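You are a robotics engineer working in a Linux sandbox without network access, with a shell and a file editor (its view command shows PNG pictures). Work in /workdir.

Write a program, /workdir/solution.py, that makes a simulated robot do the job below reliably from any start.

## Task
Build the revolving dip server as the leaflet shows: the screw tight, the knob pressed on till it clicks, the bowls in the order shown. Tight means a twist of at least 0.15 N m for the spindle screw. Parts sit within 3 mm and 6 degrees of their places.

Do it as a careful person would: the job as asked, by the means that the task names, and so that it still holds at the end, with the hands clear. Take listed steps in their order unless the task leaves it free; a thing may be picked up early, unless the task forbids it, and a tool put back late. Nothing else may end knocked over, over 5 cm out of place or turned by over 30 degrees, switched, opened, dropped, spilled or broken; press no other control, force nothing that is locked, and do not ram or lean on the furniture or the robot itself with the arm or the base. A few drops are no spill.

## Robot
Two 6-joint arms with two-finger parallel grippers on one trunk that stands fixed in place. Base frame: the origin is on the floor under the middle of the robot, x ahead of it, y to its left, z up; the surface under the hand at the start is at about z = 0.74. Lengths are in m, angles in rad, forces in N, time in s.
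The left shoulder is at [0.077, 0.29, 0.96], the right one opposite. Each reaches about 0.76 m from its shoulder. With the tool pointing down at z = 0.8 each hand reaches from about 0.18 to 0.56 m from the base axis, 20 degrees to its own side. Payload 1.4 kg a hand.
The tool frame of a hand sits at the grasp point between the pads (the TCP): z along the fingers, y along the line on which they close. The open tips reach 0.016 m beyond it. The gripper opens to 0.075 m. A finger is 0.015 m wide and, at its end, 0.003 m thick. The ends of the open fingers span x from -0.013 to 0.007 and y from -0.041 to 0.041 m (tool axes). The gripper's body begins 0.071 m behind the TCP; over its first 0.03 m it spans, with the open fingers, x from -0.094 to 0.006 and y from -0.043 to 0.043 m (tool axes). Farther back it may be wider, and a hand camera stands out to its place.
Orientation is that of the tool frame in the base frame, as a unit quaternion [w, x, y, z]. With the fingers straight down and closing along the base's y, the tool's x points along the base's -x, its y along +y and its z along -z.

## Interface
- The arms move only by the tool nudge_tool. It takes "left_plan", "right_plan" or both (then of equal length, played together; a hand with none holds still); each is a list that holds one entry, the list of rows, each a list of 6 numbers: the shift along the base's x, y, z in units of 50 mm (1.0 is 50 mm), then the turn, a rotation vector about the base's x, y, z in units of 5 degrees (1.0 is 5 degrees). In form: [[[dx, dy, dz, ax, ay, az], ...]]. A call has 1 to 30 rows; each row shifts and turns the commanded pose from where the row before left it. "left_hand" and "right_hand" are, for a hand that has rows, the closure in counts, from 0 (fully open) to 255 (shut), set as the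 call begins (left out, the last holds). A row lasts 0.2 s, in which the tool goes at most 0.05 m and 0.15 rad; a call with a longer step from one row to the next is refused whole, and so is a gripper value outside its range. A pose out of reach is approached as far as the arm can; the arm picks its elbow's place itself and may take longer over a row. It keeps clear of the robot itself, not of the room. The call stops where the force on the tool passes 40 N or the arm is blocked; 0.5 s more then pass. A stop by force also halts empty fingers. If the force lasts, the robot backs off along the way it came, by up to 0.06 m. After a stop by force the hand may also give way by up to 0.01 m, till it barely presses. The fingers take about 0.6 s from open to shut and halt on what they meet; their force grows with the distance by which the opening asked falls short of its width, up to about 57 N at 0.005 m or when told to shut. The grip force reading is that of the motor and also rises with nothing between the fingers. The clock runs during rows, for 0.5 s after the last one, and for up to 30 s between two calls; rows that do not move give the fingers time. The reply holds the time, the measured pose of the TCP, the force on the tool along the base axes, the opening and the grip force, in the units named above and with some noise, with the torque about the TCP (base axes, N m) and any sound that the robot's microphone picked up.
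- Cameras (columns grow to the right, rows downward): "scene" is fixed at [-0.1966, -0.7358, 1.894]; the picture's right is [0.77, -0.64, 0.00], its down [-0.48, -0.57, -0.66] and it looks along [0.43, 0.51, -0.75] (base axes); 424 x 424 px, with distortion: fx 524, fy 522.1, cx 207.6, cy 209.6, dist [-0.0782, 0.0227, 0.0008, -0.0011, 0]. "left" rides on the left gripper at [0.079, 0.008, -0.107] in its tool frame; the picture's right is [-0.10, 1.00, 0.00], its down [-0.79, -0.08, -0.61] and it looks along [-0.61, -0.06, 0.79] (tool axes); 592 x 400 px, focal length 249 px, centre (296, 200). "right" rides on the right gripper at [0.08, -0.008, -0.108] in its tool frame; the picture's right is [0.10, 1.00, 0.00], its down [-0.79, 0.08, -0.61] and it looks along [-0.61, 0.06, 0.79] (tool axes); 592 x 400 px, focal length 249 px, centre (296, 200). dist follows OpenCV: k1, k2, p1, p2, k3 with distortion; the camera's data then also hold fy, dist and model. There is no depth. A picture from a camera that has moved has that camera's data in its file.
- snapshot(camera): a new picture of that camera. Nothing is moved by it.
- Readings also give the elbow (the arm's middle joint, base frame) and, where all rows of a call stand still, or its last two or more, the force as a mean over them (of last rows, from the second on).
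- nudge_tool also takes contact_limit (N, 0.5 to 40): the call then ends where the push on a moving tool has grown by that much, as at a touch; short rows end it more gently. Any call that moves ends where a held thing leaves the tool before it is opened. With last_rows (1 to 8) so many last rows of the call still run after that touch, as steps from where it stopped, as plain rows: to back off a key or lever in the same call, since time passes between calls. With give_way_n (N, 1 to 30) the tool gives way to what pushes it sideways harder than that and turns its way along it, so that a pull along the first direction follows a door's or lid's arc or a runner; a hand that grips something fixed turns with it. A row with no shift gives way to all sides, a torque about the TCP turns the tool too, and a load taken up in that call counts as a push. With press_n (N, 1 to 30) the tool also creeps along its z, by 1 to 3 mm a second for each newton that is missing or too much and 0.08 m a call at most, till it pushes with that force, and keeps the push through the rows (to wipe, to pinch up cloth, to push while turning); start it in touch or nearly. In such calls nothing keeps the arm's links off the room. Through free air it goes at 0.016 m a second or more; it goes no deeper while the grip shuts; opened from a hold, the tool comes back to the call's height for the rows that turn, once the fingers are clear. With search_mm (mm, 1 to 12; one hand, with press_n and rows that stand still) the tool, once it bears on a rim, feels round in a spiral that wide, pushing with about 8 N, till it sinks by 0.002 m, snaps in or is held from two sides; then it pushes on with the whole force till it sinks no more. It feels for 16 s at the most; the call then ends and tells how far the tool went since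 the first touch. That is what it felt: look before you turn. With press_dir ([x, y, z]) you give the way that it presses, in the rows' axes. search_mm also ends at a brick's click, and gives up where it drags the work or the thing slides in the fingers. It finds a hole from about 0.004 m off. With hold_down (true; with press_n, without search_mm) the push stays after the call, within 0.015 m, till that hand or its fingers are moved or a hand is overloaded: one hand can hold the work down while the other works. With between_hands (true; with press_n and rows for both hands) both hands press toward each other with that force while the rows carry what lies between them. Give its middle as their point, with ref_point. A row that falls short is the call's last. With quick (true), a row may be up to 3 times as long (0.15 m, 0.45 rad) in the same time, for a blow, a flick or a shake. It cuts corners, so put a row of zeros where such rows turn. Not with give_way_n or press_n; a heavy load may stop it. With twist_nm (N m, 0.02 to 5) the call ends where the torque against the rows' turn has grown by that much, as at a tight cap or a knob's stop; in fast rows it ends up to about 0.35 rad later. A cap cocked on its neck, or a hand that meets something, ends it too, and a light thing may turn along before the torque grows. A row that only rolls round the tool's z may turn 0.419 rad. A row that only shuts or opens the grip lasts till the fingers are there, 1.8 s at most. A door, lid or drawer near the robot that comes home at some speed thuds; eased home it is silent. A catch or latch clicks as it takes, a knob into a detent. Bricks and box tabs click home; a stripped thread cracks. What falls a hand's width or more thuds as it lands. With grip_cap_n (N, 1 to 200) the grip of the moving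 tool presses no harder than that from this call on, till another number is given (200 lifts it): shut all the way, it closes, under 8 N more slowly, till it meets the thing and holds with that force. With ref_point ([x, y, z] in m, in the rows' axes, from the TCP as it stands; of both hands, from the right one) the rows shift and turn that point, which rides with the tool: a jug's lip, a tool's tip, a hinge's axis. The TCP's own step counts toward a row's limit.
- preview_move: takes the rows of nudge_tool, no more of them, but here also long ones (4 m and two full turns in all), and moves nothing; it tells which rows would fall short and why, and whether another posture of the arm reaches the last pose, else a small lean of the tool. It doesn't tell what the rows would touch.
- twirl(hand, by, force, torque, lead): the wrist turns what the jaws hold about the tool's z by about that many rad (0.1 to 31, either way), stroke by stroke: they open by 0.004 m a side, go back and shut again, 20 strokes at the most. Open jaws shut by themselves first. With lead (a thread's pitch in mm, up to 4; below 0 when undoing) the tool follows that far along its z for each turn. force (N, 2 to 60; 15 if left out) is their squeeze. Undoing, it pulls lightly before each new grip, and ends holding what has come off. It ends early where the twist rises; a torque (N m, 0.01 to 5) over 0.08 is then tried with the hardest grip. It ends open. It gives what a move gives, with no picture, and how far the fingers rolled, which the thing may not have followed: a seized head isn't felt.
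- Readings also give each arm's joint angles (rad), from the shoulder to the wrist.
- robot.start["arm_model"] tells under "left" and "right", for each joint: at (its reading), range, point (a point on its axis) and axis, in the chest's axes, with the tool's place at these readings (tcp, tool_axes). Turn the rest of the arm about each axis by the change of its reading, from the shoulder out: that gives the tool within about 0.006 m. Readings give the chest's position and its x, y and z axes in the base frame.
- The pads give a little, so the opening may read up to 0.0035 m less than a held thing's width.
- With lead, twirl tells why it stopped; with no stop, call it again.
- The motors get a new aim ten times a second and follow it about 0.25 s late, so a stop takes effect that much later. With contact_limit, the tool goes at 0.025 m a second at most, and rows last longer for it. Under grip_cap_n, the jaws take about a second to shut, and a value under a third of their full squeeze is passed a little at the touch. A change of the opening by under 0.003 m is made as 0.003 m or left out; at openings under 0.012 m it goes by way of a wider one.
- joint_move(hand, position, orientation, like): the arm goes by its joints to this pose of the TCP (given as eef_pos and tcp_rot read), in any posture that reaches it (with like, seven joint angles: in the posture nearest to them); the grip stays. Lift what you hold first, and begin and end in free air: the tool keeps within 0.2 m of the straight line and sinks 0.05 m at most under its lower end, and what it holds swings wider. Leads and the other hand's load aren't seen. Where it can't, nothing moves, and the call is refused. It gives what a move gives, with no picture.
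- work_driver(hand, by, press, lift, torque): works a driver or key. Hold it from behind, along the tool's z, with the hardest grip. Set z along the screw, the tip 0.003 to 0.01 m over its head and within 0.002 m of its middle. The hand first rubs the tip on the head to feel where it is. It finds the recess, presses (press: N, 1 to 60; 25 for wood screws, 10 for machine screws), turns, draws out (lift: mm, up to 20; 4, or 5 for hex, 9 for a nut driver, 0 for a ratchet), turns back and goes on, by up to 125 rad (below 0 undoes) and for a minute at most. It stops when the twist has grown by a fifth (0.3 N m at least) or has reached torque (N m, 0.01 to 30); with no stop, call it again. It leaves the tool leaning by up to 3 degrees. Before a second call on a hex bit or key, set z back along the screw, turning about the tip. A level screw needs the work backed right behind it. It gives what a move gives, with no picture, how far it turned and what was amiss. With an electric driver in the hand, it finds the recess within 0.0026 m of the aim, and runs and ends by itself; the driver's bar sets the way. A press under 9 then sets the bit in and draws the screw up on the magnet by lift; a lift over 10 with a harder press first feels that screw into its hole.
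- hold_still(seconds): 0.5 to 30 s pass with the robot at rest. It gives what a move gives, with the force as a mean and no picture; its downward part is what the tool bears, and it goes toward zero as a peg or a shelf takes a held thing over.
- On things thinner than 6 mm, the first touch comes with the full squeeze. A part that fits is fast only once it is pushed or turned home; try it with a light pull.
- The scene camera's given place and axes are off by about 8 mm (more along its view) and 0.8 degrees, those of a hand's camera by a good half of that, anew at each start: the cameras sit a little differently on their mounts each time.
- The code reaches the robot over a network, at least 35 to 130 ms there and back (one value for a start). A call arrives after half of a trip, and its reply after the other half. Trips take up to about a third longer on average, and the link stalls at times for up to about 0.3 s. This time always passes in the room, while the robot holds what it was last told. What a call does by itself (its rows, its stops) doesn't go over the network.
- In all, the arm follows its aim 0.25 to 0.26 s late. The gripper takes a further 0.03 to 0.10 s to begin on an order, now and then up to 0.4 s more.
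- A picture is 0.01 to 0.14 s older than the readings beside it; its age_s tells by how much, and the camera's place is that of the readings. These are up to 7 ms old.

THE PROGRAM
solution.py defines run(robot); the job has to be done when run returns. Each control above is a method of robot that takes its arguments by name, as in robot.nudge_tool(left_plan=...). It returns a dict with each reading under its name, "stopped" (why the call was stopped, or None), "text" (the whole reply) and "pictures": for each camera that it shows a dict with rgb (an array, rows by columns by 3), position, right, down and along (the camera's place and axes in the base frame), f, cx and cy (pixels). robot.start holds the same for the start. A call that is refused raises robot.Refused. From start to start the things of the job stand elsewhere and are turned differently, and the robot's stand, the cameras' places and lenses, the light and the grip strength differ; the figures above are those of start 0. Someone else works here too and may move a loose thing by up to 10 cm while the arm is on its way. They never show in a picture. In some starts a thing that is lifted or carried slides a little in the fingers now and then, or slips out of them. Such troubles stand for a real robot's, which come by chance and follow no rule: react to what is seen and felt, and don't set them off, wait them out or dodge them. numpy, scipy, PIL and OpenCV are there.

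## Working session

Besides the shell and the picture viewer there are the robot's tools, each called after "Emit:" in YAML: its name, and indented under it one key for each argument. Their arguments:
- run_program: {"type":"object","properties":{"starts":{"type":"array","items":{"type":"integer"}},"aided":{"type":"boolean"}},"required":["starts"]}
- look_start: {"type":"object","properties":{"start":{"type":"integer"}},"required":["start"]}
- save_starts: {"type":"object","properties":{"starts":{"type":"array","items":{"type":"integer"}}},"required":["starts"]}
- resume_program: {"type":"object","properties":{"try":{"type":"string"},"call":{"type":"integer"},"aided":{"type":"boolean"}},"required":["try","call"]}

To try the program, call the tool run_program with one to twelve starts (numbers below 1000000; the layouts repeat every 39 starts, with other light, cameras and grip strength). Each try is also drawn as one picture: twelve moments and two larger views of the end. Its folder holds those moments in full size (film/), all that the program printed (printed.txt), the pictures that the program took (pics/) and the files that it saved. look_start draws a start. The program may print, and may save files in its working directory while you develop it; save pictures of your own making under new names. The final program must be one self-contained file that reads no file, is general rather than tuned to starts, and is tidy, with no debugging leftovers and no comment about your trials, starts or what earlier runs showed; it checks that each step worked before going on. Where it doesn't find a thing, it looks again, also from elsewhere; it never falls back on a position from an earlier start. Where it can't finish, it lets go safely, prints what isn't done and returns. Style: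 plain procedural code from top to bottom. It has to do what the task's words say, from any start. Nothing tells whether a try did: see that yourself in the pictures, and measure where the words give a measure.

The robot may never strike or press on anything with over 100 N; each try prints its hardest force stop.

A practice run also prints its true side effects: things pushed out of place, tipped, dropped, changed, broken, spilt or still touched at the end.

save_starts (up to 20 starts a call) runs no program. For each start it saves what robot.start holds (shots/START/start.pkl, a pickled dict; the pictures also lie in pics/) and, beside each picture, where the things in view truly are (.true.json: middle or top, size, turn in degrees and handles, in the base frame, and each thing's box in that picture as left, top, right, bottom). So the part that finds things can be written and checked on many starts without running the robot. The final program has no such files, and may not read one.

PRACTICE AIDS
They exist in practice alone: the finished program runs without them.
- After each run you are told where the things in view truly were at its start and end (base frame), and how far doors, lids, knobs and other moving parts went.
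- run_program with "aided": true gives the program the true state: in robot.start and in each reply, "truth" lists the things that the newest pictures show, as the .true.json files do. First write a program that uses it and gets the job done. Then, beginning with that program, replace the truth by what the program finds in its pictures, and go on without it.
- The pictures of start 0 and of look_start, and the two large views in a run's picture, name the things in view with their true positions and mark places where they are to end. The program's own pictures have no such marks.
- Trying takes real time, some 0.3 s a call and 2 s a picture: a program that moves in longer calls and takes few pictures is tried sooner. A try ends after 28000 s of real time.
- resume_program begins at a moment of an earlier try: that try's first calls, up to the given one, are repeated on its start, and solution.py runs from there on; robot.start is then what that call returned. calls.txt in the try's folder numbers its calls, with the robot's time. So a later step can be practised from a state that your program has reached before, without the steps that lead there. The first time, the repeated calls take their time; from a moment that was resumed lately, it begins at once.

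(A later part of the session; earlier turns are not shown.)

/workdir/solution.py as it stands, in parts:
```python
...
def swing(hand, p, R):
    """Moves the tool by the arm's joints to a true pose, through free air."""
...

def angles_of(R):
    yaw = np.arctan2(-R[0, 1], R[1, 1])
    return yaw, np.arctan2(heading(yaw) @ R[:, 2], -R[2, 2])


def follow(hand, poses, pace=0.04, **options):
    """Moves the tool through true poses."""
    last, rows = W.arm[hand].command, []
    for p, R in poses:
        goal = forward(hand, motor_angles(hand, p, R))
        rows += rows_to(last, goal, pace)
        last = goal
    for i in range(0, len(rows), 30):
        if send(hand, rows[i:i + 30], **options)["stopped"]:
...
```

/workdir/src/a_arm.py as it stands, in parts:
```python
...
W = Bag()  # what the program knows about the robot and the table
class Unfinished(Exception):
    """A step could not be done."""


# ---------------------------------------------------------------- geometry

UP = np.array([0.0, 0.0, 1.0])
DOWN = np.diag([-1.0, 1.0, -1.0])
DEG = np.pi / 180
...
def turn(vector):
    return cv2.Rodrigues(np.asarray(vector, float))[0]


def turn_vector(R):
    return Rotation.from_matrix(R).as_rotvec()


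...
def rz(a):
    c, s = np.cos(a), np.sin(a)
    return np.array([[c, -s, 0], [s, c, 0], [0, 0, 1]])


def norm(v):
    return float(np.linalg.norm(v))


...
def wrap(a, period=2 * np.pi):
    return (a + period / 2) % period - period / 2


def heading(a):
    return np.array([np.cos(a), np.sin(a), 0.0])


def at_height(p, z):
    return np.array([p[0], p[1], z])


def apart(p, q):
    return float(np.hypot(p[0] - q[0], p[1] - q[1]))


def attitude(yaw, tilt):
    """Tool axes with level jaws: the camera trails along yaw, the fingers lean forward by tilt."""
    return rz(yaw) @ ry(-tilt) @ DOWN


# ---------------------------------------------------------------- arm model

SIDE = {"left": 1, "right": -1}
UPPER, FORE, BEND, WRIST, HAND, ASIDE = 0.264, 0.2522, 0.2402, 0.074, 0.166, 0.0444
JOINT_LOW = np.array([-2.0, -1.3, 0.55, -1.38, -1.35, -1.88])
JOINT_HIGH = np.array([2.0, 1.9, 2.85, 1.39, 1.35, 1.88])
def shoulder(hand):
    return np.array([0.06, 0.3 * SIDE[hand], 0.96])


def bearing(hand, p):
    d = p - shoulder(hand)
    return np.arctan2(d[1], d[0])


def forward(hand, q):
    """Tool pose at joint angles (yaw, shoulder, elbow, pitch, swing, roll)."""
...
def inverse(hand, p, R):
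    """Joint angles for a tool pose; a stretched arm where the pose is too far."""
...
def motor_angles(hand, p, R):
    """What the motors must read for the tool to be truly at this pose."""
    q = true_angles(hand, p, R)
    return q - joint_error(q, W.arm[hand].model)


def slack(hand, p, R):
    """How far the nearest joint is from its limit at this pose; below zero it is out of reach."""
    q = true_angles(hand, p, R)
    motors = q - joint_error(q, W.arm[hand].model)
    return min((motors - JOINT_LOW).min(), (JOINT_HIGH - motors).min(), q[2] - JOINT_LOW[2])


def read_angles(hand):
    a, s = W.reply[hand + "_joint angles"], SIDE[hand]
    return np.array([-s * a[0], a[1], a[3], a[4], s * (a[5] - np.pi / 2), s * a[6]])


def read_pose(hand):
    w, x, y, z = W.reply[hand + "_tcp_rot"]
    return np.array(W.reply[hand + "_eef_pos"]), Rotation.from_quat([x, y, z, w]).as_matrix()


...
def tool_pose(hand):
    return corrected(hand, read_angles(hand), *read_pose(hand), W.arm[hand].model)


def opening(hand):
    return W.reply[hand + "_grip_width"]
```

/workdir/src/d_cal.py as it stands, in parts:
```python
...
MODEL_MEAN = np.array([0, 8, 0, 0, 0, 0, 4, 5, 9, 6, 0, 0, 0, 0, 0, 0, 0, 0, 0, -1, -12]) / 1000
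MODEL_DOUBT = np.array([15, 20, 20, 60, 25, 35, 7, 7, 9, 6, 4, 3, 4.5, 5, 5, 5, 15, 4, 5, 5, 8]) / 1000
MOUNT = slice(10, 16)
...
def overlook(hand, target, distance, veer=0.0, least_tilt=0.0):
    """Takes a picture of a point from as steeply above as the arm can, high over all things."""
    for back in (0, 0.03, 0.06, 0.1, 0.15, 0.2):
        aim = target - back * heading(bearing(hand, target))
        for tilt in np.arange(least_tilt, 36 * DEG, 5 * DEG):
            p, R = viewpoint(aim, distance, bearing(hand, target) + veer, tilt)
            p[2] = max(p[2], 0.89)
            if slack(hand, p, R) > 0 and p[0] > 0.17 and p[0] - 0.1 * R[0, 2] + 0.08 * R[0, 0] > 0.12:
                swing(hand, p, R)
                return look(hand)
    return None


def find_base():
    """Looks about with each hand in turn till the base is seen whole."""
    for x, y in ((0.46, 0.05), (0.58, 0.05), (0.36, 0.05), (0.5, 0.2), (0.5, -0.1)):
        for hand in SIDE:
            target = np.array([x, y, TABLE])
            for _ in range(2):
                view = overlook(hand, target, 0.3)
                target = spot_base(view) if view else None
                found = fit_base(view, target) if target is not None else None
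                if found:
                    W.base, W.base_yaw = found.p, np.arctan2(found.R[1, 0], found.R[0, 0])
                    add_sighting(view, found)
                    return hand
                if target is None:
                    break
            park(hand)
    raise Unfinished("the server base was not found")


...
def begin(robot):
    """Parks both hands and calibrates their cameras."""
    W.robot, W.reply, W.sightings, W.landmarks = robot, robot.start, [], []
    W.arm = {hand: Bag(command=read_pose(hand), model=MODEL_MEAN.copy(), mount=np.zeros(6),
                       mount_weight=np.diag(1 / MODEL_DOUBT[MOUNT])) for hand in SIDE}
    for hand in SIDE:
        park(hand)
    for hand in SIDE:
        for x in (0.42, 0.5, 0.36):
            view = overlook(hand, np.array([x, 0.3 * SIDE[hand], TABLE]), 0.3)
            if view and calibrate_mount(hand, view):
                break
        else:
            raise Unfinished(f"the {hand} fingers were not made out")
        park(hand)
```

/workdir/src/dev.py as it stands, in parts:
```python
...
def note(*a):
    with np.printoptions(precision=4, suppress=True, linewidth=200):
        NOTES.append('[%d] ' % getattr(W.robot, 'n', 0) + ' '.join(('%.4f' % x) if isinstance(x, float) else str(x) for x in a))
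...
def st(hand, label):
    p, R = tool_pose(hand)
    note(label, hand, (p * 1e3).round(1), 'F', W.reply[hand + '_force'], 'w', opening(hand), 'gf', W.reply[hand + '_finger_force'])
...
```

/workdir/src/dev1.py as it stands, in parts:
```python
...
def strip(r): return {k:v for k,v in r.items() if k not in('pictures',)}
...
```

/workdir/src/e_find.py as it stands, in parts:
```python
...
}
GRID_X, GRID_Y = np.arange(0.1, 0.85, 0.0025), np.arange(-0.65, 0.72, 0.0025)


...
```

```bash
cd /workdir && mkdir -p old && cp -r src old/src_0340 && cat > src/b_move.py <<'E'


# ---------------------------------------------------------------- maps of the table

CELL = 0.0025
GRID_X, GRID_Y = np.arange(0.1, 0.85, CELL), np.arange(-0.65, 0.72, CELL)


def cell(grid, points):
    """Values of a map of the table under points."""
    i = np.clip(((points[..., 0] - GRID_X[0]) / CELL + 0.5).astype(int), 0, len(GRID_X) - 1)
    j = np.clip(((points[..., 1] - GRID_Y[0]) / CELL + 0.5).astype(int), 0, len(GRID_Y) - 1)
    return grid[i, j]


def near(p, radius):
    return (GRID_X[:, None] - p[0]) ** 2 + (GRID_Y - p[1]) ** 2 < radius ** 2


def disc(radius, inner=-1.0):
    s = np.arange(-int(radius), int(radius) + 1)
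    r = np.hypot(s[:, None], s)
    mask = ((r <= radius) & (r > inner)).astype(np.float32)
    return mask / mask.sum()


def average(values, kernel):
    return cv2.filter2D(values.astype(np.float32), -1, kernel, borderType=cv2.BORDER_CONSTANT)


def spread(grid, distance):
    """Each cell takes the highest value within a distance or, below zero, the lowest."""
    kernel = (disc(abs(distance) / CELL + 0.01) > 0).astype(np.uint8)
    return (cv2.dilate if distance > 0 else cv2.erode)(grid.astype(np.float32), kernel)


def grown(mask, distance):
    return spread(mask, distance) > 0


def elbow_room(mask):
    """How far each cell of a mask is from the mask's edge."""
    return cv2.distanceTransform(np.pad(mask, 1).astype(np.uint8), cv2.DIST_L2, 5)[1:-1, 1:-1] * CELL


def circle(radius, z, count=36, x=0.0, y=0.0):
    a = (np.arange(count) + 0.5) * 2 * np.pi / count
    return np.c_[x + radius * np.cos(a), y + radius * np.sin(a), np.full(count, z)]


# ---------------------------------------------------------------- the hand's shape, in tool axes

FINGER_EDGES = [[(-4.8, 0, 15.8), (-17, 0, 3), (-55, 0, -39.5)], [(-4.8, 2.6, 15.8), (-17, 4, 3), (-55, 4, -39.5)],
                [(0, 0, 15.8), (5.8, 0, 15.8), (5.8, 0, -60)],
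                [(0, 2.6, 15.8), (5.8, 2.6, 15.8), (5.6, 7.5, -10.7), (5.5, 21.5, -43.5), (6, 30, -62)]]
FINGER_POINTS = np.vstack([np.linspace(a, b, 2 + int(norm(np.subtract(a, b)) / 8))
                           for edge in FINGER_EDGES for a, b in zip(edge, edge[1:])]) / 1000
BODY_POINTS = np.vstack(
    [[(x, y, -0.064) for x in np.linspace(-0.098, 0.012, 9) for y in np.linspace(-0.048, 0.048, 7)],
     [(x, y, z) for x in (-0.098, 0.014) for y in np.linspace(-0.05, 0.05, 7) for z in (-0.08, -0.1, -0.12)]]
    + [circle(r, z, 10, x) for r, z, x in ((0.012, -0.085, 0.079), (0.026, -0.1, 0.079), (0.026, -0.12, 0.085),
                                           (0.018, -0.105, 0.045))])


def hand_points(width):
    finger = FINGER_POINTS + [0, width / 2, 0]
    return np.vstack([finger, finger * [1, -1, 1], BODY_POINTS])


# ---------------------------------------------------------------- motion

RUN_UP = np.array([0.022, 0.04, 0.04, -0.08, -0.025, 0])  # each joint comes from the side that a descent keeps
LAG = np.array([3, 14, 5, -7, -5, 0]) / 1000
STIFFNESS = np.array([80, 80, 80, 10, 10, 10])


def send(hand, rows, width=None, **options):
    """One nudge_tool call; rows are shifts in m and turns in rad."""
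    arm = W.arm[hand]
    options[hand + "_plan"] = [[[float(v) for v in np.r_[r[:3] / 0.05, r[3:] / (5 * DEG)]] for r in rows]]
    if width is not None:
        options[hand + "_hand"] = int(round(255 * (1 - np.clip(width / 0.075, 0, 1))))
    W.reply = W.robot.nudge_tool(**options)
    if W.reply["stopped"] or "out of reach" in W.reply["text"]:
        arm.command = read_pose(hand)
    else:
        for r in rows:
            arm.command = arm.command[0] + r[:3], turn(r[3:]) @ arm.command[1]
    if arm.held and opening(hand) < 0.4 * arm.held.width:
        raise Slipped(hand)
    return W.reply


def still(count):
    return [np.zeros(6)] * count


def rows_to(start, goal, pace):
    shift, spin = goal[0] - start[0], turn_vector(goal[1] @ start[1].T)
    count = int(max(1, np.ceil(norm(shift) / pace), np.ceil(norm(spin) / 0.125)))
    return [np.r_[shift, spin] / count] * count


def drive(hand, joints, pace=0.04, **options):
    """Commands the arm through sets of joint angles; False if it was stopped."""
    last, rows = W.arm[hand].command, []
    for q in joints:
        goal = forward(hand, np.clip(q, JOINT_LOW - 0.04, JOINT_HIGH + 0.03))
        rows += rows_to(last, goal, pace)
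        last = goal
    return not any(send(hand, rows[i:i + 30], **options)["stopped"] for i in range(0, len(rows), 30))


def follow(hand, poses, pace=0.04, **options):
    """Moves the tool through true poses; False if it was stopped."""
    return drive(hand, [motor_angles(hand, p, R) + W.arm[hand].lag for p, R in poses], pace, **options)


def sink(hand, depth, pace=0.004):
    """Lowers the tool straight down; False if it was stopped."""
    count = int(np.clip(np.ceil(abs(depth) / pace), 1, 30))
    return not send(hand, [np.r_[0, 0, -depth / count, 0, 0, 0]] * count)["stopped"]


def pulled_in(hand, p, R):
    """The place nearest to p, toward the shoulder or else away from it, that the tool reaches."""
    for back in np.r_[np.arange(0, 0.15, 0.004), -np.arange(0, 0.1, 0.004)]:
        q = p - back * heading(bearing(hand, p))
        if slack(hand, q, R) > -0.02:
            return q
    return p


def rise(hand, height):
    """Lifts the tool straight up, as far as its reach allows."""
    p, R = tool_pose(hand)
    return follow(hand, [(pulled_in(hand, p + s * height * UP, R), R) for s in (0.5, 1)], 0.009)


def arc(hand, start, goal, floor):
    """Poses on a way round the shoulder from one pose to another, no lower than floor."""
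    ends = []
    for p, R in (start, goal):
        yaw, tilt = angles_of(R)
        side = bearing(hand, p)
        ends.append(np.array([side, apart(p, shoulder(hand)), max(p[2], floor), wrap(yaw - side), tilt]))
    change = ends[1] - ends[0]
    length = norm(change[:3] * [max(ends[0][1], ends[1][1]), 1, 1])
    poses = []
    for s in np.linspace(0, 1, int(max(length / 0.034, norm([change[0] + change[3], change[4]]) / 0.115)) + 2):
        side, r, z, veer, tilt = ends[0] + s * change
        R = attitude(side + veer, tilt)
        poses.append((pulled_in(hand, at_height(shoulder(hand) + r * heading(side), z), R), R))
    return poses


def travel(hand, p, R):
    """Takes the tool to a pose, no higher than it must go to clear all things with what it holds."""
    arm, other = W.arm[hand], "left" if hand == "right" else "right"
    if not W.arm[other].parked:
        park(other)
    arm.parked = False
    points = hand_points(opening(hand))
    if arm.held:
        points = np.vstack([points, arm.held.p + arm.held.hull @ arm.held.R.T])
    heights = spread(relief(), 0.02) + 0.02
    for _ in range(3):
        start, floor = tool_pose(hand), 0.0
        way = arc(hand, start, (p, R), floor)
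        for place, axes in (pose for a, b in zip(way, way[1:]) for pose in (a, ((a[0] + b[0]) / 2, a[1]), b)):
            body = place + points @ axes.T
            floor = max(floor, place[2] + (cell(heights, body) - body[:, 2]).max())
        way = arc(hand, start, (p, R), floor)
        way = way[:1] * (1 + (floor > start[0][2] + 0.005)) + way[1:] + way[-1:] * int(floor > p[2] + 0.005)
        if follow(hand, way + [(pulled_in(hand, p, R), R)]):
            return
        rise(hand, 0.04)
    raise Unfinished(f"the {hand} arm is blocked")


def park(hand):
    W.arm["left"].parked = W.arm["right"].parked = True
    travel(hand, np.array([0.26, 0.41 * SIDE[hand], 0.96]), attitude(0.2 * SIDE[hand], 5 * DEG))
    W.arm[hand].parked = True


def approach(hand, p, R, within=1.0, tries=3):
    """Comes to a pose from above, always the same way, and learns by how much the joints lag."""
    arm, q = W.arm[hand], motor_angles(hand, p, R)
    for gain in (0.9, 0.6, 0.6, 0.6)[:tries]:
        if not drive(hand, [q + arm.lag - s * RUN_UP for s in (1, 1, 0.65, 0.3, 0, 0)]):
            return False
        lag = arm.lag + gain * (q - inverse(hand, *read_pose(hand))) * [1, 1, 1, 1, 1, 0]
        arm.lag = np.clip(lag, -0.07, 0.07)
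        miss = tool_pose(hand)[0] - p
        note('   approach', (rz(bearing(hand, p)).T @ miss * 1e3).round(1))  #D
        if norm(miss * [1, 1, 0.35]) < within:
            break
    return True


def press(hand, forces):
    """Pushes straight down with rising force till a click is heard, then eases off; True on a click."""
    rest, q = inverse(hand, *W.arm[hand].command), read_angles(hand)
    lever = np.array([forward(hand, q + dq)[0][2] - forward(hand, q)[0][2] for dq in 1e-4 * np.eye(6)]) / 1e-4
    heard = False
    for force in forces:
        moving = drive(hand, [rest - force * lever / STIFFNESS] * 2, 0.005)
        heard = any("heard" in line and ("snap" in line or "click" in line) for line in W.reply["text"].splitlines())
        st(hand, 'press %d' % force)  #D
        if heard or not moving:
            break
    drive(hand, [rest] * 2, 0.01)
    return heard
E
python3 - <<'E'
s=open('/workdir/src/a_arm.py').read()
s=s.replace('''    """A step could not be done."""
''','''    """A step could not be done."""


class Slipped(Exception):
    """The fingers of a hand have lost what they held."""
''')
s=s.replace('''

# ---------------------------------------------------------------- arm model''','''

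def angles_of(R):
    yaw = np.arctan2(-R[0, 1], R[1, 1])
    return yaw, np.arctan2(heading(yaw) @ R[:, 2], -R[2, 2])


def lean_of(R):
    """How far a part's axis leans from upright, and which way."""
    return np.arccos(np.clip(R[2, 2], -1, 1)), np.arctan2(R[1, 2], R[0, 2])


# ---------------------------------------------------------------- arm model''')
open('/workdir/src/a_arm.py','w').write(s.rstrip()+'\n')
s=open('/workdir/src/c_see.py').read()
def cut(s,name):
    a=s.index('def '+name+'('); b=s.find('\n\n\n',a); return s[:a]+(s[b+3:] if b>0 else '')
for n in ('circle','disc','average'): s=cut(s,n)
open('/workdir/src/c_see.py','w').write('\n\n'+s.strip()+'\n')
s=open('/workdir/src/e_find.py').read()
for n in ('cell','grown','near'): s=cut(s,n)
s=s.replace("GRID_X, GRID_Y = np.arange(0.1, 0.85, 0.0025), np.arange(-0.65, 0.72, 0.0025)\n","").replace('0.0025','CELL')
open('/workdir/src/e_find.py','w').write(s)
s=open('/workdir/src/d_cal.py').read()
s=s.replace("                swing(hand, p, R)\n","                travel(hand, p, R)\n")
s=s.replace('''    W.arm = {hand: Bag(command=read_pose(hand), model=MODEL_MEAN.copy(), mount=np.zeros(6),
                       mount_weight=np.diag(1 / MODEL_DOUBT[MOUNT])) for hand in SIDE}
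''','''    W.ground, W.loose, W.fitted, W.top = None, [], [], None
    W.arm = {hand: Bag(command=read_pose(hand), model=MODEL_MEAN.copy(), lag=LAG, held=None, parked=False,
                       mount=np.zeros(6), mount_weight=np.diag(1 / MODEL_DOUBT[MOUNT])) for hand in SIDE}
''').replace('''fingers were not made out")
        park(hand)
''','''fingers were not made out")
''').replace('''                if target is None:
                    break
            park(hand)
''','''                if target is None:
                    break
''')
open('/workdir/src/d_cal.py','w').write('\n\n'+s.strip()+'\n')
E
cat src/e_find.py | sed -n 1,40p
```

```text
# ---------------------------------------------------------------- finding the parts

def turned(bodies, rings=(), polarity=0):
    """A shape from measures in mm; its rings are centred: (radius, height, polarity, behind)."""
    return Bag(bodies=[[(r / 1000, z / 1000) for r, z in body] for body in bodies], polarity=polarity,
               rings=[(0, 0, r / 1000, z / 1000, sign, behind) for r, z, sign, behind in rings])


RECESSES = [0.080 * heading(-k * 0.4 * np.pi) for k in range(5)]
TOP_FACE = 0.0135
TOP = turned([], [(115, 1000 * TOP_FACE, 0, False), (23.9, 17.7, 0, False), (11.2, 31, 1, False)])
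TOP.rings += [(p[0], p[1], 0.0214, TOP_FACE, 0, False) for p in RECESSES]

# rests: the ways a part can lie, as the lean of its axis in degrees and the height of its foot's middle
KINDS = {
    "glide": Bag(count=6, colour="white", radius=0.0109, height=0.021, rests=[(0, 0), (90, 0.0109)],
                 shape=turned([[(10.9, 0), (10.9, 16.6)]], [(5.4, 17.05, 1, False)])),
    "bush": Bag(count=1, colour="brass", radius=0.0108, height=0.046, rests=[(0, 0), (90, 0.0108)],
                shape=turned([[(10.8, 0), (10.8, 45.8)]], [(7.05, 45.8, 1, False), (7.05, 0, 1, False)])),
    "washer": Bag(count=1, colour="white", radius=0.0148, height=0.009, rests=[(0, 0)],
                  shape=turned([[(14.6, 8.9), (14.6, 9)]], [(4, 9, 1, False)])),
    "screw": Bag(count=1, colour="steel", radius=0.0064, height=0.026, rests=[(0, 0), (79, 0.0029), (180, 0.026)],
                 shape=turned([[(6.2, 18.2), (6.2, 26)], [(1.5, 0), (3.45, 1.5), (3.45, 18.2)]], polarity=1)),
    "knob": Bag(count=1, colour="brown", radius=0.024, height=0.0425, rests=[(0, 0)],
                shape=turned([[(23.8, 0), (23.8, 31), (20.5, 36), (14, 40), (4, 42.5)]], polarity=1)),
    "bowl": Bag(count=5, colour="wood", radius=0.027, height=0.030, rests=[(0, 0)],
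                shape=turned([[(19.4, 0), (23.4, 8), (26.3, 19), (26.6, 30)]], [(23.5, 30, 1, False)])),
}


def hues(view):
    """Pinkness, warmth and brightness of each pixel, as logarithms."""
    red, green, blue = np.moveaxis(np.log(cv2.GaussianBlur(view.rgb.astype(np.float32), (0, 0), 0.9) + 4), 2, 0)
    return (red + blue) / 2 - green, (red - blue) / 2, green


def learn_tint(hand, views):
    """Takes the boards' colour in this hand's camera as the measure for all other colours."""
```

```bash
cd /workdir && ls && ls src && wc -l src/[a-h]_*.py src/dev.py && cat build.sh && cat src/a_arm.py
```

```text
an1.py
an2.py
an3.py
an4.py
build.sh
det.py
err.py
fing.py
fit0.py
leaf.py
mont.py
off.py
old
pics
runs
runs_006_start0.pkl
runs_006_start9.pkl
shots
shp.py
solution.py
src
start0
survey.py
survey2.py
t.py
t2.py
t3.py
t4.py
up.py
v
a_arm.py
b_move.py
c_see.py
d_cal.py
dev.py
dev0.py
dev1.py
e_find.py
kin.py
state22.py
x1.py
x2.py
x3.py
x4.py
x5.py
xlib.py
  180 src/a_arm.py
  214 src/b_move.py
  181 src/c_see.py
  181 src/d_cal.py
  226 src/e_find.py
   66 src/dev.py
 1048 total
#!/bin/bash
# usage: build.sh x1  -> dev build
cat src/[a-h]_*.py src/dev.py src/$1.py > solution.py; python3 -c "import solution"
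"""Builds the revolving dip server: glides, bush, top, washer, screw, knob, bowls."""
from types import SimpleNamespace as Bag

import cv2
import numpy as np
from scipy.optimize import least_squares
from scipy.spatial.transform import Rotation

W = Bag()  # what the program knows about the robot and the table


class Unfinished(Exception):
    """A step could not be done."""


class Slipped(Exception):
    """The fingers of a hand have lost what they held."""


# ---------------------------------------------------------------- geometry

UP = np.array([0.0, 0.0, 1.0])
DOWN = np.diag([-1.0, 1.0, -1.0])
DEG = np.pi / 180
TABLE, MAT = 0.740, 0.749


def turn(vector):
    return cv2.Rodrigues(np.asarray(vector, float))[0]


def turn_vector(R):
    return Rotation.from_matrix(R).as_rotvec()


def rx(a):
    c, s = np.cos(a), np.sin(a)
    return np.array([[1, 0, 0], [0, c, -s], [0, s, c]])


def ry(a):
    c, s = np.cos(a), np.sin(a)
    return np.array([[c, 0, s], [0, 1, 0], [-s, 0, c]])


def rz(a):
    c, s = np.cos(a), np.sin(a)
    return np.array([[c, -s, 0], [s, c, 0], [0, 0, 1]])


def norm(v):
    return float(np.linalg.norm(v))


def unit(v):
    return np.asarray(v, float) / max(norm(v), 1e-12)


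def wrap(a, period=2 * np.pi):
    return (a + period / 2) % period - period / 2


def heading(a):
    return np.array([np.cos(a), np.sin(a), 0.0])


def at_height(p, z):
    return np.array([p[0], p[1], z])


def apart(p, q):
    return float(np.hypot(p[0] - q[0], p[1] - q[1]))


def attitude(yaw, tilt):
    """Tool axes with level jaws: the camera trails along yaw, the fingers lean forward by tilt."""
    return rz(yaw) @ ry(-tilt) @ DOWN


def angles_of(R):
    yaw = np.arctan2(-R[0, 1], R[1, 1])
    return yaw, np.arctan2(heading(yaw) @ R[:, 2], -R[2, 2])


def lean_of(R):
    """How far a part's axis leans from upright, and which way."""
    return np.arccos(np.clip(R[2, 2], -1, 1)), np.arctan2(R[1, 2], R[0, 2])


# ---------------------------------------------------------------- arm model

SIDE = {"left": 1, "right": -1}
UPPER, FORE, BEND, WRIST, HAND, ASIDE = 0.264, 0.2522, 0.2402, 0.074, 0.166, 0.0444
JOINT_LOW = np.array([-2.0, -1.3, 0.55, -1.38, -1.35, -1.88])
JOINT_HIGH = np.array([2.0, 1.9, 2.85, 1.39, 1.35, 1.88])


def shoulder(hand):
    return np.array([0.06, 0.3 * SIDE[hand], 0.96])


def bearing(hand, p):
    d = p - shoulder(hand)
    return np.arctan2(d[1], d[0])


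def forward(hand, q):
    """Tool pose at joint angles (yaw, shoulder, elbow, pitch, swing, roll)."""
    plane, fore = rz(q[0]), q[1] + q[2] - BEND
    pitch = plane @ ry(q[1] + q[2] + q[3] - np.pi)
    R = pitch @ rx(q[4]) @ rz(q[5]) @ DOWN
    wrist = [0.02 + UPPER * np.sin(q[1]) + FORE * np.sin(fore), 0, UPPER * np.cos(q[1]) + FORE * np.cos(fore)]
    return shoulder(hand) + plane @ wrist - WRIST * pitch[:, 2] + R @ [ASIDE, 0, HAND], R


def inverse(hand, p, R):
    """Joint angles for a tool pose; a stretched arm where the pose is too far."""
    w = p - R @ [ASIDE, 0, HAND] - shoulder(hand)
    yaw = np.arctan2(w[1], w[0])
    M = rz(-yaw) @ R @ DOWN
    pitch = np.arctan2(M[0, 2], M[2, 2])
    r, z = np.hypot(w[0], w[1]) - 0.02 + WRIST * np.sin(pitch), w[2] + WRIST * np.cos(pitch)
    elbow = np.arccos(np.clip((r * r + z * z - UPPER ** 2 - FORE ** 2) / (2 * UPPER * FORE), -1, 1))
    lift = np.arctan2(r, z) - np.arctan2(FORE * np.sin(elbow), UPPER + FORE * np.cos(elbow))
    return np.array([yaw, lift, elbow + BEND, pitch + np.pi - lift - elbow - BEND,
                     -np.arcsin(np.clip(M[1, 2], -1, 1)), np.arctan2(M[1, 0], M[1, 1])])


def joint_error(q, model):
    """True less read joint angles: six offsets, and sag under the arm's weight."""
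    pitch = np.sin(q[1] + q[2] + q[3] - np.pi)
    upper, fore = np.sin(q[1]) - 0.6, np.sin(q[1] + q[2] - BEND) - 0.9
    sag = model[6:10] * [upper + 0.5 * fore - 0.15 * pitch, fore - 0.3 * pitch, -pitch, -np.sin(q[4])]
    return model[:6] + np.r_[0, sag, 0]


def true_angles(hand, p, R):
    """Joint angles for a true tool pose, given the shift and lean of the arm's stand."""
    model = W.arm[hand].model
    lean = rx(model[19]) @ ry(model[20])
    return inverse(hand, shoulder(hand) + lean.T @ (p - model[16:19] - shoulder(hand)), lean.T @ R)


def motor_angles(hand, p, R):
    """What the motors must read for the tool to be truly at this pose."""
    q = true_angles(hand, p, R)
    return q - joint_error(q, W.arm[hand].model)


def slack(hand, p, R):
    """How far the nearest joint is from its limit at this pose; below zero it is out of reach."""
    q = true_angles(hand, p, R)
    motors = q - joint_error(q, W.arm[hand].model)
    return min((motors - JOINT_LOW).min(), (JOINT_HIGH - motors).min(), q[2] - JOINT_LOW[2])


def read_angles(hand):
    a, s = W.reply[hand + "_joint angles"], SIDE[hand]
    return np.array([-s * a[0], a[1], a[3], a[4], s * (a[5] - np.pi / 2), s * a[6]])


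def read_pose(hand):
    w, x, y, z = W.reply[hand + "_tcp_rot"]
    return np.array(W.reply[hand + "_eef_pos"]), Rotation.from_quat([x, y, z, w]).as_matrix()


def corrected(hand, q, p, R, model):
    """Carries a pose that was read at joint angles q over to where it truly is."""
    p0, R0 = forward(hand, q)
    p1, R1 = forward(hand, q + joint_error(q, model))
    lean = rx(model[19]) @ ry(model[20])
    return shoulder(hand) + model[16:19] + lean @ (p1 + R1 @ R0.T @ (p - p0) - shoulder(hand)), lean @ R1 @ R0.T @ R


def tool_pose(hand):
    return corrected(hand, read_angles(hand), *read_pose(hand), W.arm[hand].model)


def opening(hand):
    return W.reply[hand + "_grip_width"]
```

```bash
cd /workdir && cat src/b_move.py
```

```text
# ---------------------------------------------------------------- maps of the table

CELL = 0.0025
GRID_X, GRID_Y = np.arange(0.1, 0.85, CELL), np.arange(-0.65, 0.72, CELL)


def cell(grid, points):
    """Values of a map of the table under points."""
    i = np.clip(((points[..., 0] - GRID_X[0]) / CELL + 0.5).astype(int), 0, len(GRID_X) - 1)
    j = np.clip(((points[..., 1] - GRID_Y[0]) / CELL + 0.5).astype(int), 0, len(GRID_Y) - 1)
    return grid[i, j]


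def near(p, radius):
    return (GRID_X[:, None] - p[0]) ** 2 + (GRID_Y - p[1]) ** 2 < radius ** 2


def disc(radius, inner=-1.0):
    s = np.arange(-int(radius), int(radius) + 1)
    r = np.hypot(s[:, None], s)
    mask = ((r <= radius) & (r > inner)).astype(np.float32)
    return mask / mask.sum()


def average(values, kernel):
    return cv2.filter2D(values.astype(np.float32), -1, kernel, borderType=cv2.BORDER_CONSTANT)


def spread(grid, distance):
    """Each cell takes the highest value within a distance or, below zero, the lowest."""
    kernel = (disc(abs(distance) / CELL + 0.01) > 0).astype(np.uint8)
    return (cv2.dilate if distance > 0 else cv2.erode)(grid.astype(np.float32), kernel)


def grown(mask, distance):
    return spread(mask, distance) > 0


def elbow_room(mask):
    """How far each cell of a mask is from the mask's edge."""
    return cv2.distanceTransform(np.pad(mask, 1).astype(np.uint8), cv2.DIST_L2, 5)[1:-1, 1:-1] * CELL


def circle(radius, z, count=36, x=0.0, y=0.0):
    a = (np.arange(count) + 0.5) * 2 * np.pi / count
    return np.c_[x + radius * np.cos(a), y + radius * np.sin(a), np.full(count, z)]


# ---------------------------------------------------------------- the hand's shape, in tool axes

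FINGER_EDGES = [[(-4.8, 0, 15.8), (-17, 0, 3), (-55, 0, -39.5)], [(-4.8, 2.6, 15.8), (-17, 4, 3), (-55, 4, -39.5)],
                [(0, 0, 15.8), (5.8, 0, 15.8), (5.8, 0, -60)],
                [(0, 2.6, 15.8), (5.8, 2.6, 15.8), (5.6, 7.5, -10.7), (5.5, 21.5, -43.5), (6, 30, -62)]]
FINGER_POINTS = np.vstack([np.linspace(a, b, 2 + int(norm(np.subtract(a, b)) / 8))
                           for edge in FINGER_EDGES for a, b in zip(edge, edge[1:])]) / 1000
BODY_POINTS = np.vstack(
    [[(x, y, -0.064) for x in np.linspace(-0.098, 0.012, 9) for y in np.linspace(-0.048, 0.048, 7)],
     [(x, y, z) for x in (-0.098, 0.014) for y in np.linspace(-0.05, 0.05, 7) for z in (-0.08, -0.1, -0.12)]]
    + [circle(r, z, 10, x) for r, z, x in ((0.012, -0.085, 0.079), (0.026, -0.1, 0.079), (0.026, -0.12, 0.085),
                                           (0.018, -0.105, 0.045))])


def hand_points(width):
    finger = FINGER_POINTS + [0, width / 2, 0]
    return np.vstack([finger, finger * [1, -1, 1], BODY_POINTS])


# ---------------------------------------------------------------- motion

RUN_UP = np.array([0.022, 0.04, 0.04, -0.08, -0.025, 0])  # each joint comes from the side that a descent keeps
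LAG = np.array([3, 14, 5, -7, -5, 0]) / 1000
STIFFNESS = np.array([80, 80, 80, 10, 10, 10])


def send(hand, rows, width=None, **options):
    """One nudge_tool call; rows are shifts in m and turns in rad."""
    arm = W.arm[hand]
    options[hand + "_plan"] = [[[float(v) for v in np.r_[r[:3] / 0.05, r[3:] / (5 * DEG)]] for r in rows]]
    if width is not None:
        options[hand + "_hand"] = int(round(255 * (1 - np.clip(width / 0.075, 0, 1))))
    W.reply = W.robot.nudge_tool(**options)
    if W.reply["stopped"] or "out of reach" in W.reply["text"]:
        arm.command = read_pose(hand)
    else:
        for r in rows:
            arm.command = arm.command[0] + r[:3], turn(r[3:]) @ arm.command[1]
    if arm.held and opening(hand) < 0.4 * arm.held.width:
        raise Slipped(hand)
    return W.reply


def still(count):
    return [np.zeros(6)] * count


def rows_to(start, goal, pace):
    shift, spin = goal[0] - start[0], turn_vector(goal[1] @ start[1].T)
    count = int(max(1, np.ceil(norm(shift) / pace), np.ceil(norm(spin) / 0.125)))
    return [np.r_[shift, spin] / count] * count


def drive(hand, joints, pace=0.04, **options):
    """Commands the arm through sets of joint angles; False if it was stopped."""
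    last, rows = W.arm[hand].command, []
    for q in joints:
        goal = forward(hand, np.clip(q, JOINT_LOW - 0.04, JOINT_HIGH + 0.03))
        rows += rows_to(last, goal, pace)
        last = goal
    return not any(send(hand, rows[i:i + 30], **options)["stopped"] for i in range(0, len(rows), 30))


def follow(hand, poses, pace=0.04, **options):
    """Moves the tool through true poses; False if it was stopped."""
    return drive(hand, [motor_angles(hand, p, R) + W.arm[hand].lag for p, R in poses], pace, **options)


def sink(hand, depth, pace=0.004):
    """Lowers the tool straight down; False if it was stopped."""
    count = int(np.clip(np.ceil(abs(depth) / pace), 1, 30))
    return not send(hand, [np.r_[0, 0, -depth / count, 0, 0, 0]] * count)["stopped"]


def pulled_in(hand, p, R):
    """The place nearest to p, toward the shoulder or else away from it, that the tool reaches."""
    for back in np.r_[np.arange(0, 0.15, 0.004), -np.arange(0, 0.1, 0.004)]:
        q = p - back * heading(bearing(hand, p))
        if slack(hand, q, R) > -0.02:
            return q
    return p


def rise(hand, height):
    """Lifts the tool straight up, as far as its reach allows."""
    p, R = tool_pose(hand)
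    return follow(hand, [(pulled_in(hand, p + s * height * UP, R), R) for s in (0.5, 1)], 0.009)


def arc(hand, start, goal, floor):
    """Poses on a way round the shoulder from one pose to another, no lower than floor."""
    ends = []
    for p, R in (start, goal):
        yaw, tilt = angles_of(R)
        side = bearing(hand, p)
        ends.append(np.array([side, apart(p, shoulder(hand)), max(p[2], floor), wrap(yaw - side), tilt]))
    change = ends[1] - ends[0]
    length = norm(change[:3] * [max(ends[0][1], ends[1][1]), 1, 1])
    poses = []
    for s in np.linspace(0, 1, int(max(length / 0.034, norm([change[0] + change[3], change[4]]) / 0.115)) + 2):
        side, r, z, veer, tilt = ends[0] + s * change
        R = attitude(side + veer, tilt)
        poses.append((pulled_in(hand, at_height(shoulder(hand) + r * heading(side), z), R), R))
    return poses


def travel(hand, p, R):
    """Takes the tool to a pose, no higher than it must go to clear all things with what it holds."""
    arm, other = W.arm[hand], "left" if hand == "right" else "right"
    if not W.arm[other].parked:
        park(other)
    arm.parked = False
    points = hand_points(opening(hand))
    if arm.held:
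        points = np.vstack([points, arm.held.p + arm.held.hull @ arm.held.R.T])
    heights = spread(relief(), 0.02) + 0.02
    for _ in range(3):
        start, floor = tool_pose(hand), 0.0
        way = arc(hand, start, (p, R), floor)
        for place, axes in (pose for a, b in zip(way, way[1:]) for pose in (a, ((a[0] + b[0]) / 2, a[1]), b)):
            body = place + points @ axes.T
            floor = max(floor, place[2] + (cell(heights, body) - body[:, 2]).max())
        way = arc(hand, start, (p, R), floor)
        way = way[:1] * (1 + (floor > start[0][2] + 0.005)) + way[1:] + way[-1:] * int(floor > p[2] + 0.005)
        if follow(hand, way + [(pulled_in(hand, p, R), R)]):
            return
        rise(hand, 0.04)
    raise Unfinished(f"the {hand} arm is blocked")


def park(hand):
    W.arm["left"].parked = W.arm["right"].parked = True
    travel(hand, np.array([0.26, 0.41 * SIDE[hand], 0.96]), attitude(0.2 * SIDE[hand], 5 * DEG))
    W.arm[hand].parked = True


def approach(hand, p, R, within=1.0, tries=3):
    """Comes to a pose from above, always the same way, and learns by how much the joints lag."""
    arm, q = W.arm[hand], motor_angles(hand, p, R)
    for gain in (0.9, 0.6, 0.6, 0.6)[:tries]:
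        if not drive(hand, [q + arm.lag - s * RUN_UP for s in (1, 1, 0.65, 0.3, 0, 0)]):
            return False
        lag = arm.lag + gain * (q - inverse(hand, *read_pose(hand))) * [1, 1, 1, 1, 1, 0]
        arm.lag = np.clip(lag, -0.07, 0.07)
        miss = tool_pose(hand)[0] - p
        note('   approach', (rz(bearing(hand, p)).T @ miss * 1e3).round(1))  #D
        if norm(miss * [1, 1, 0.35]) < within:
            break
    return True


def press(hand, forces):
    """Pushes straight down with rising force till a click is heard, then eases off; True on a click."""
    rest, q = inverse(hand, *W.arm[hand].command), read_angles(hand)
    lever = np.array([forward(hand, q + dq)[0][2] - forward(hand, q)[0][2] for dq in 1e-4 * np.eye(6)]) / 1e-4
    heard = False
    for force in forces:
        moving = drive(hand, [rest - force * lever / STIFFNESS] * 2, 0.005)
        heard = any("heard" in line and ("snap" in line or "click" in line) for line in W.reply["text"].splitlines())
        st(hand, 'press %d' % force)  #D
        if heard or not moving:
            break
    drive(hand, [rest] * 2, 0.01)
    return heard
```

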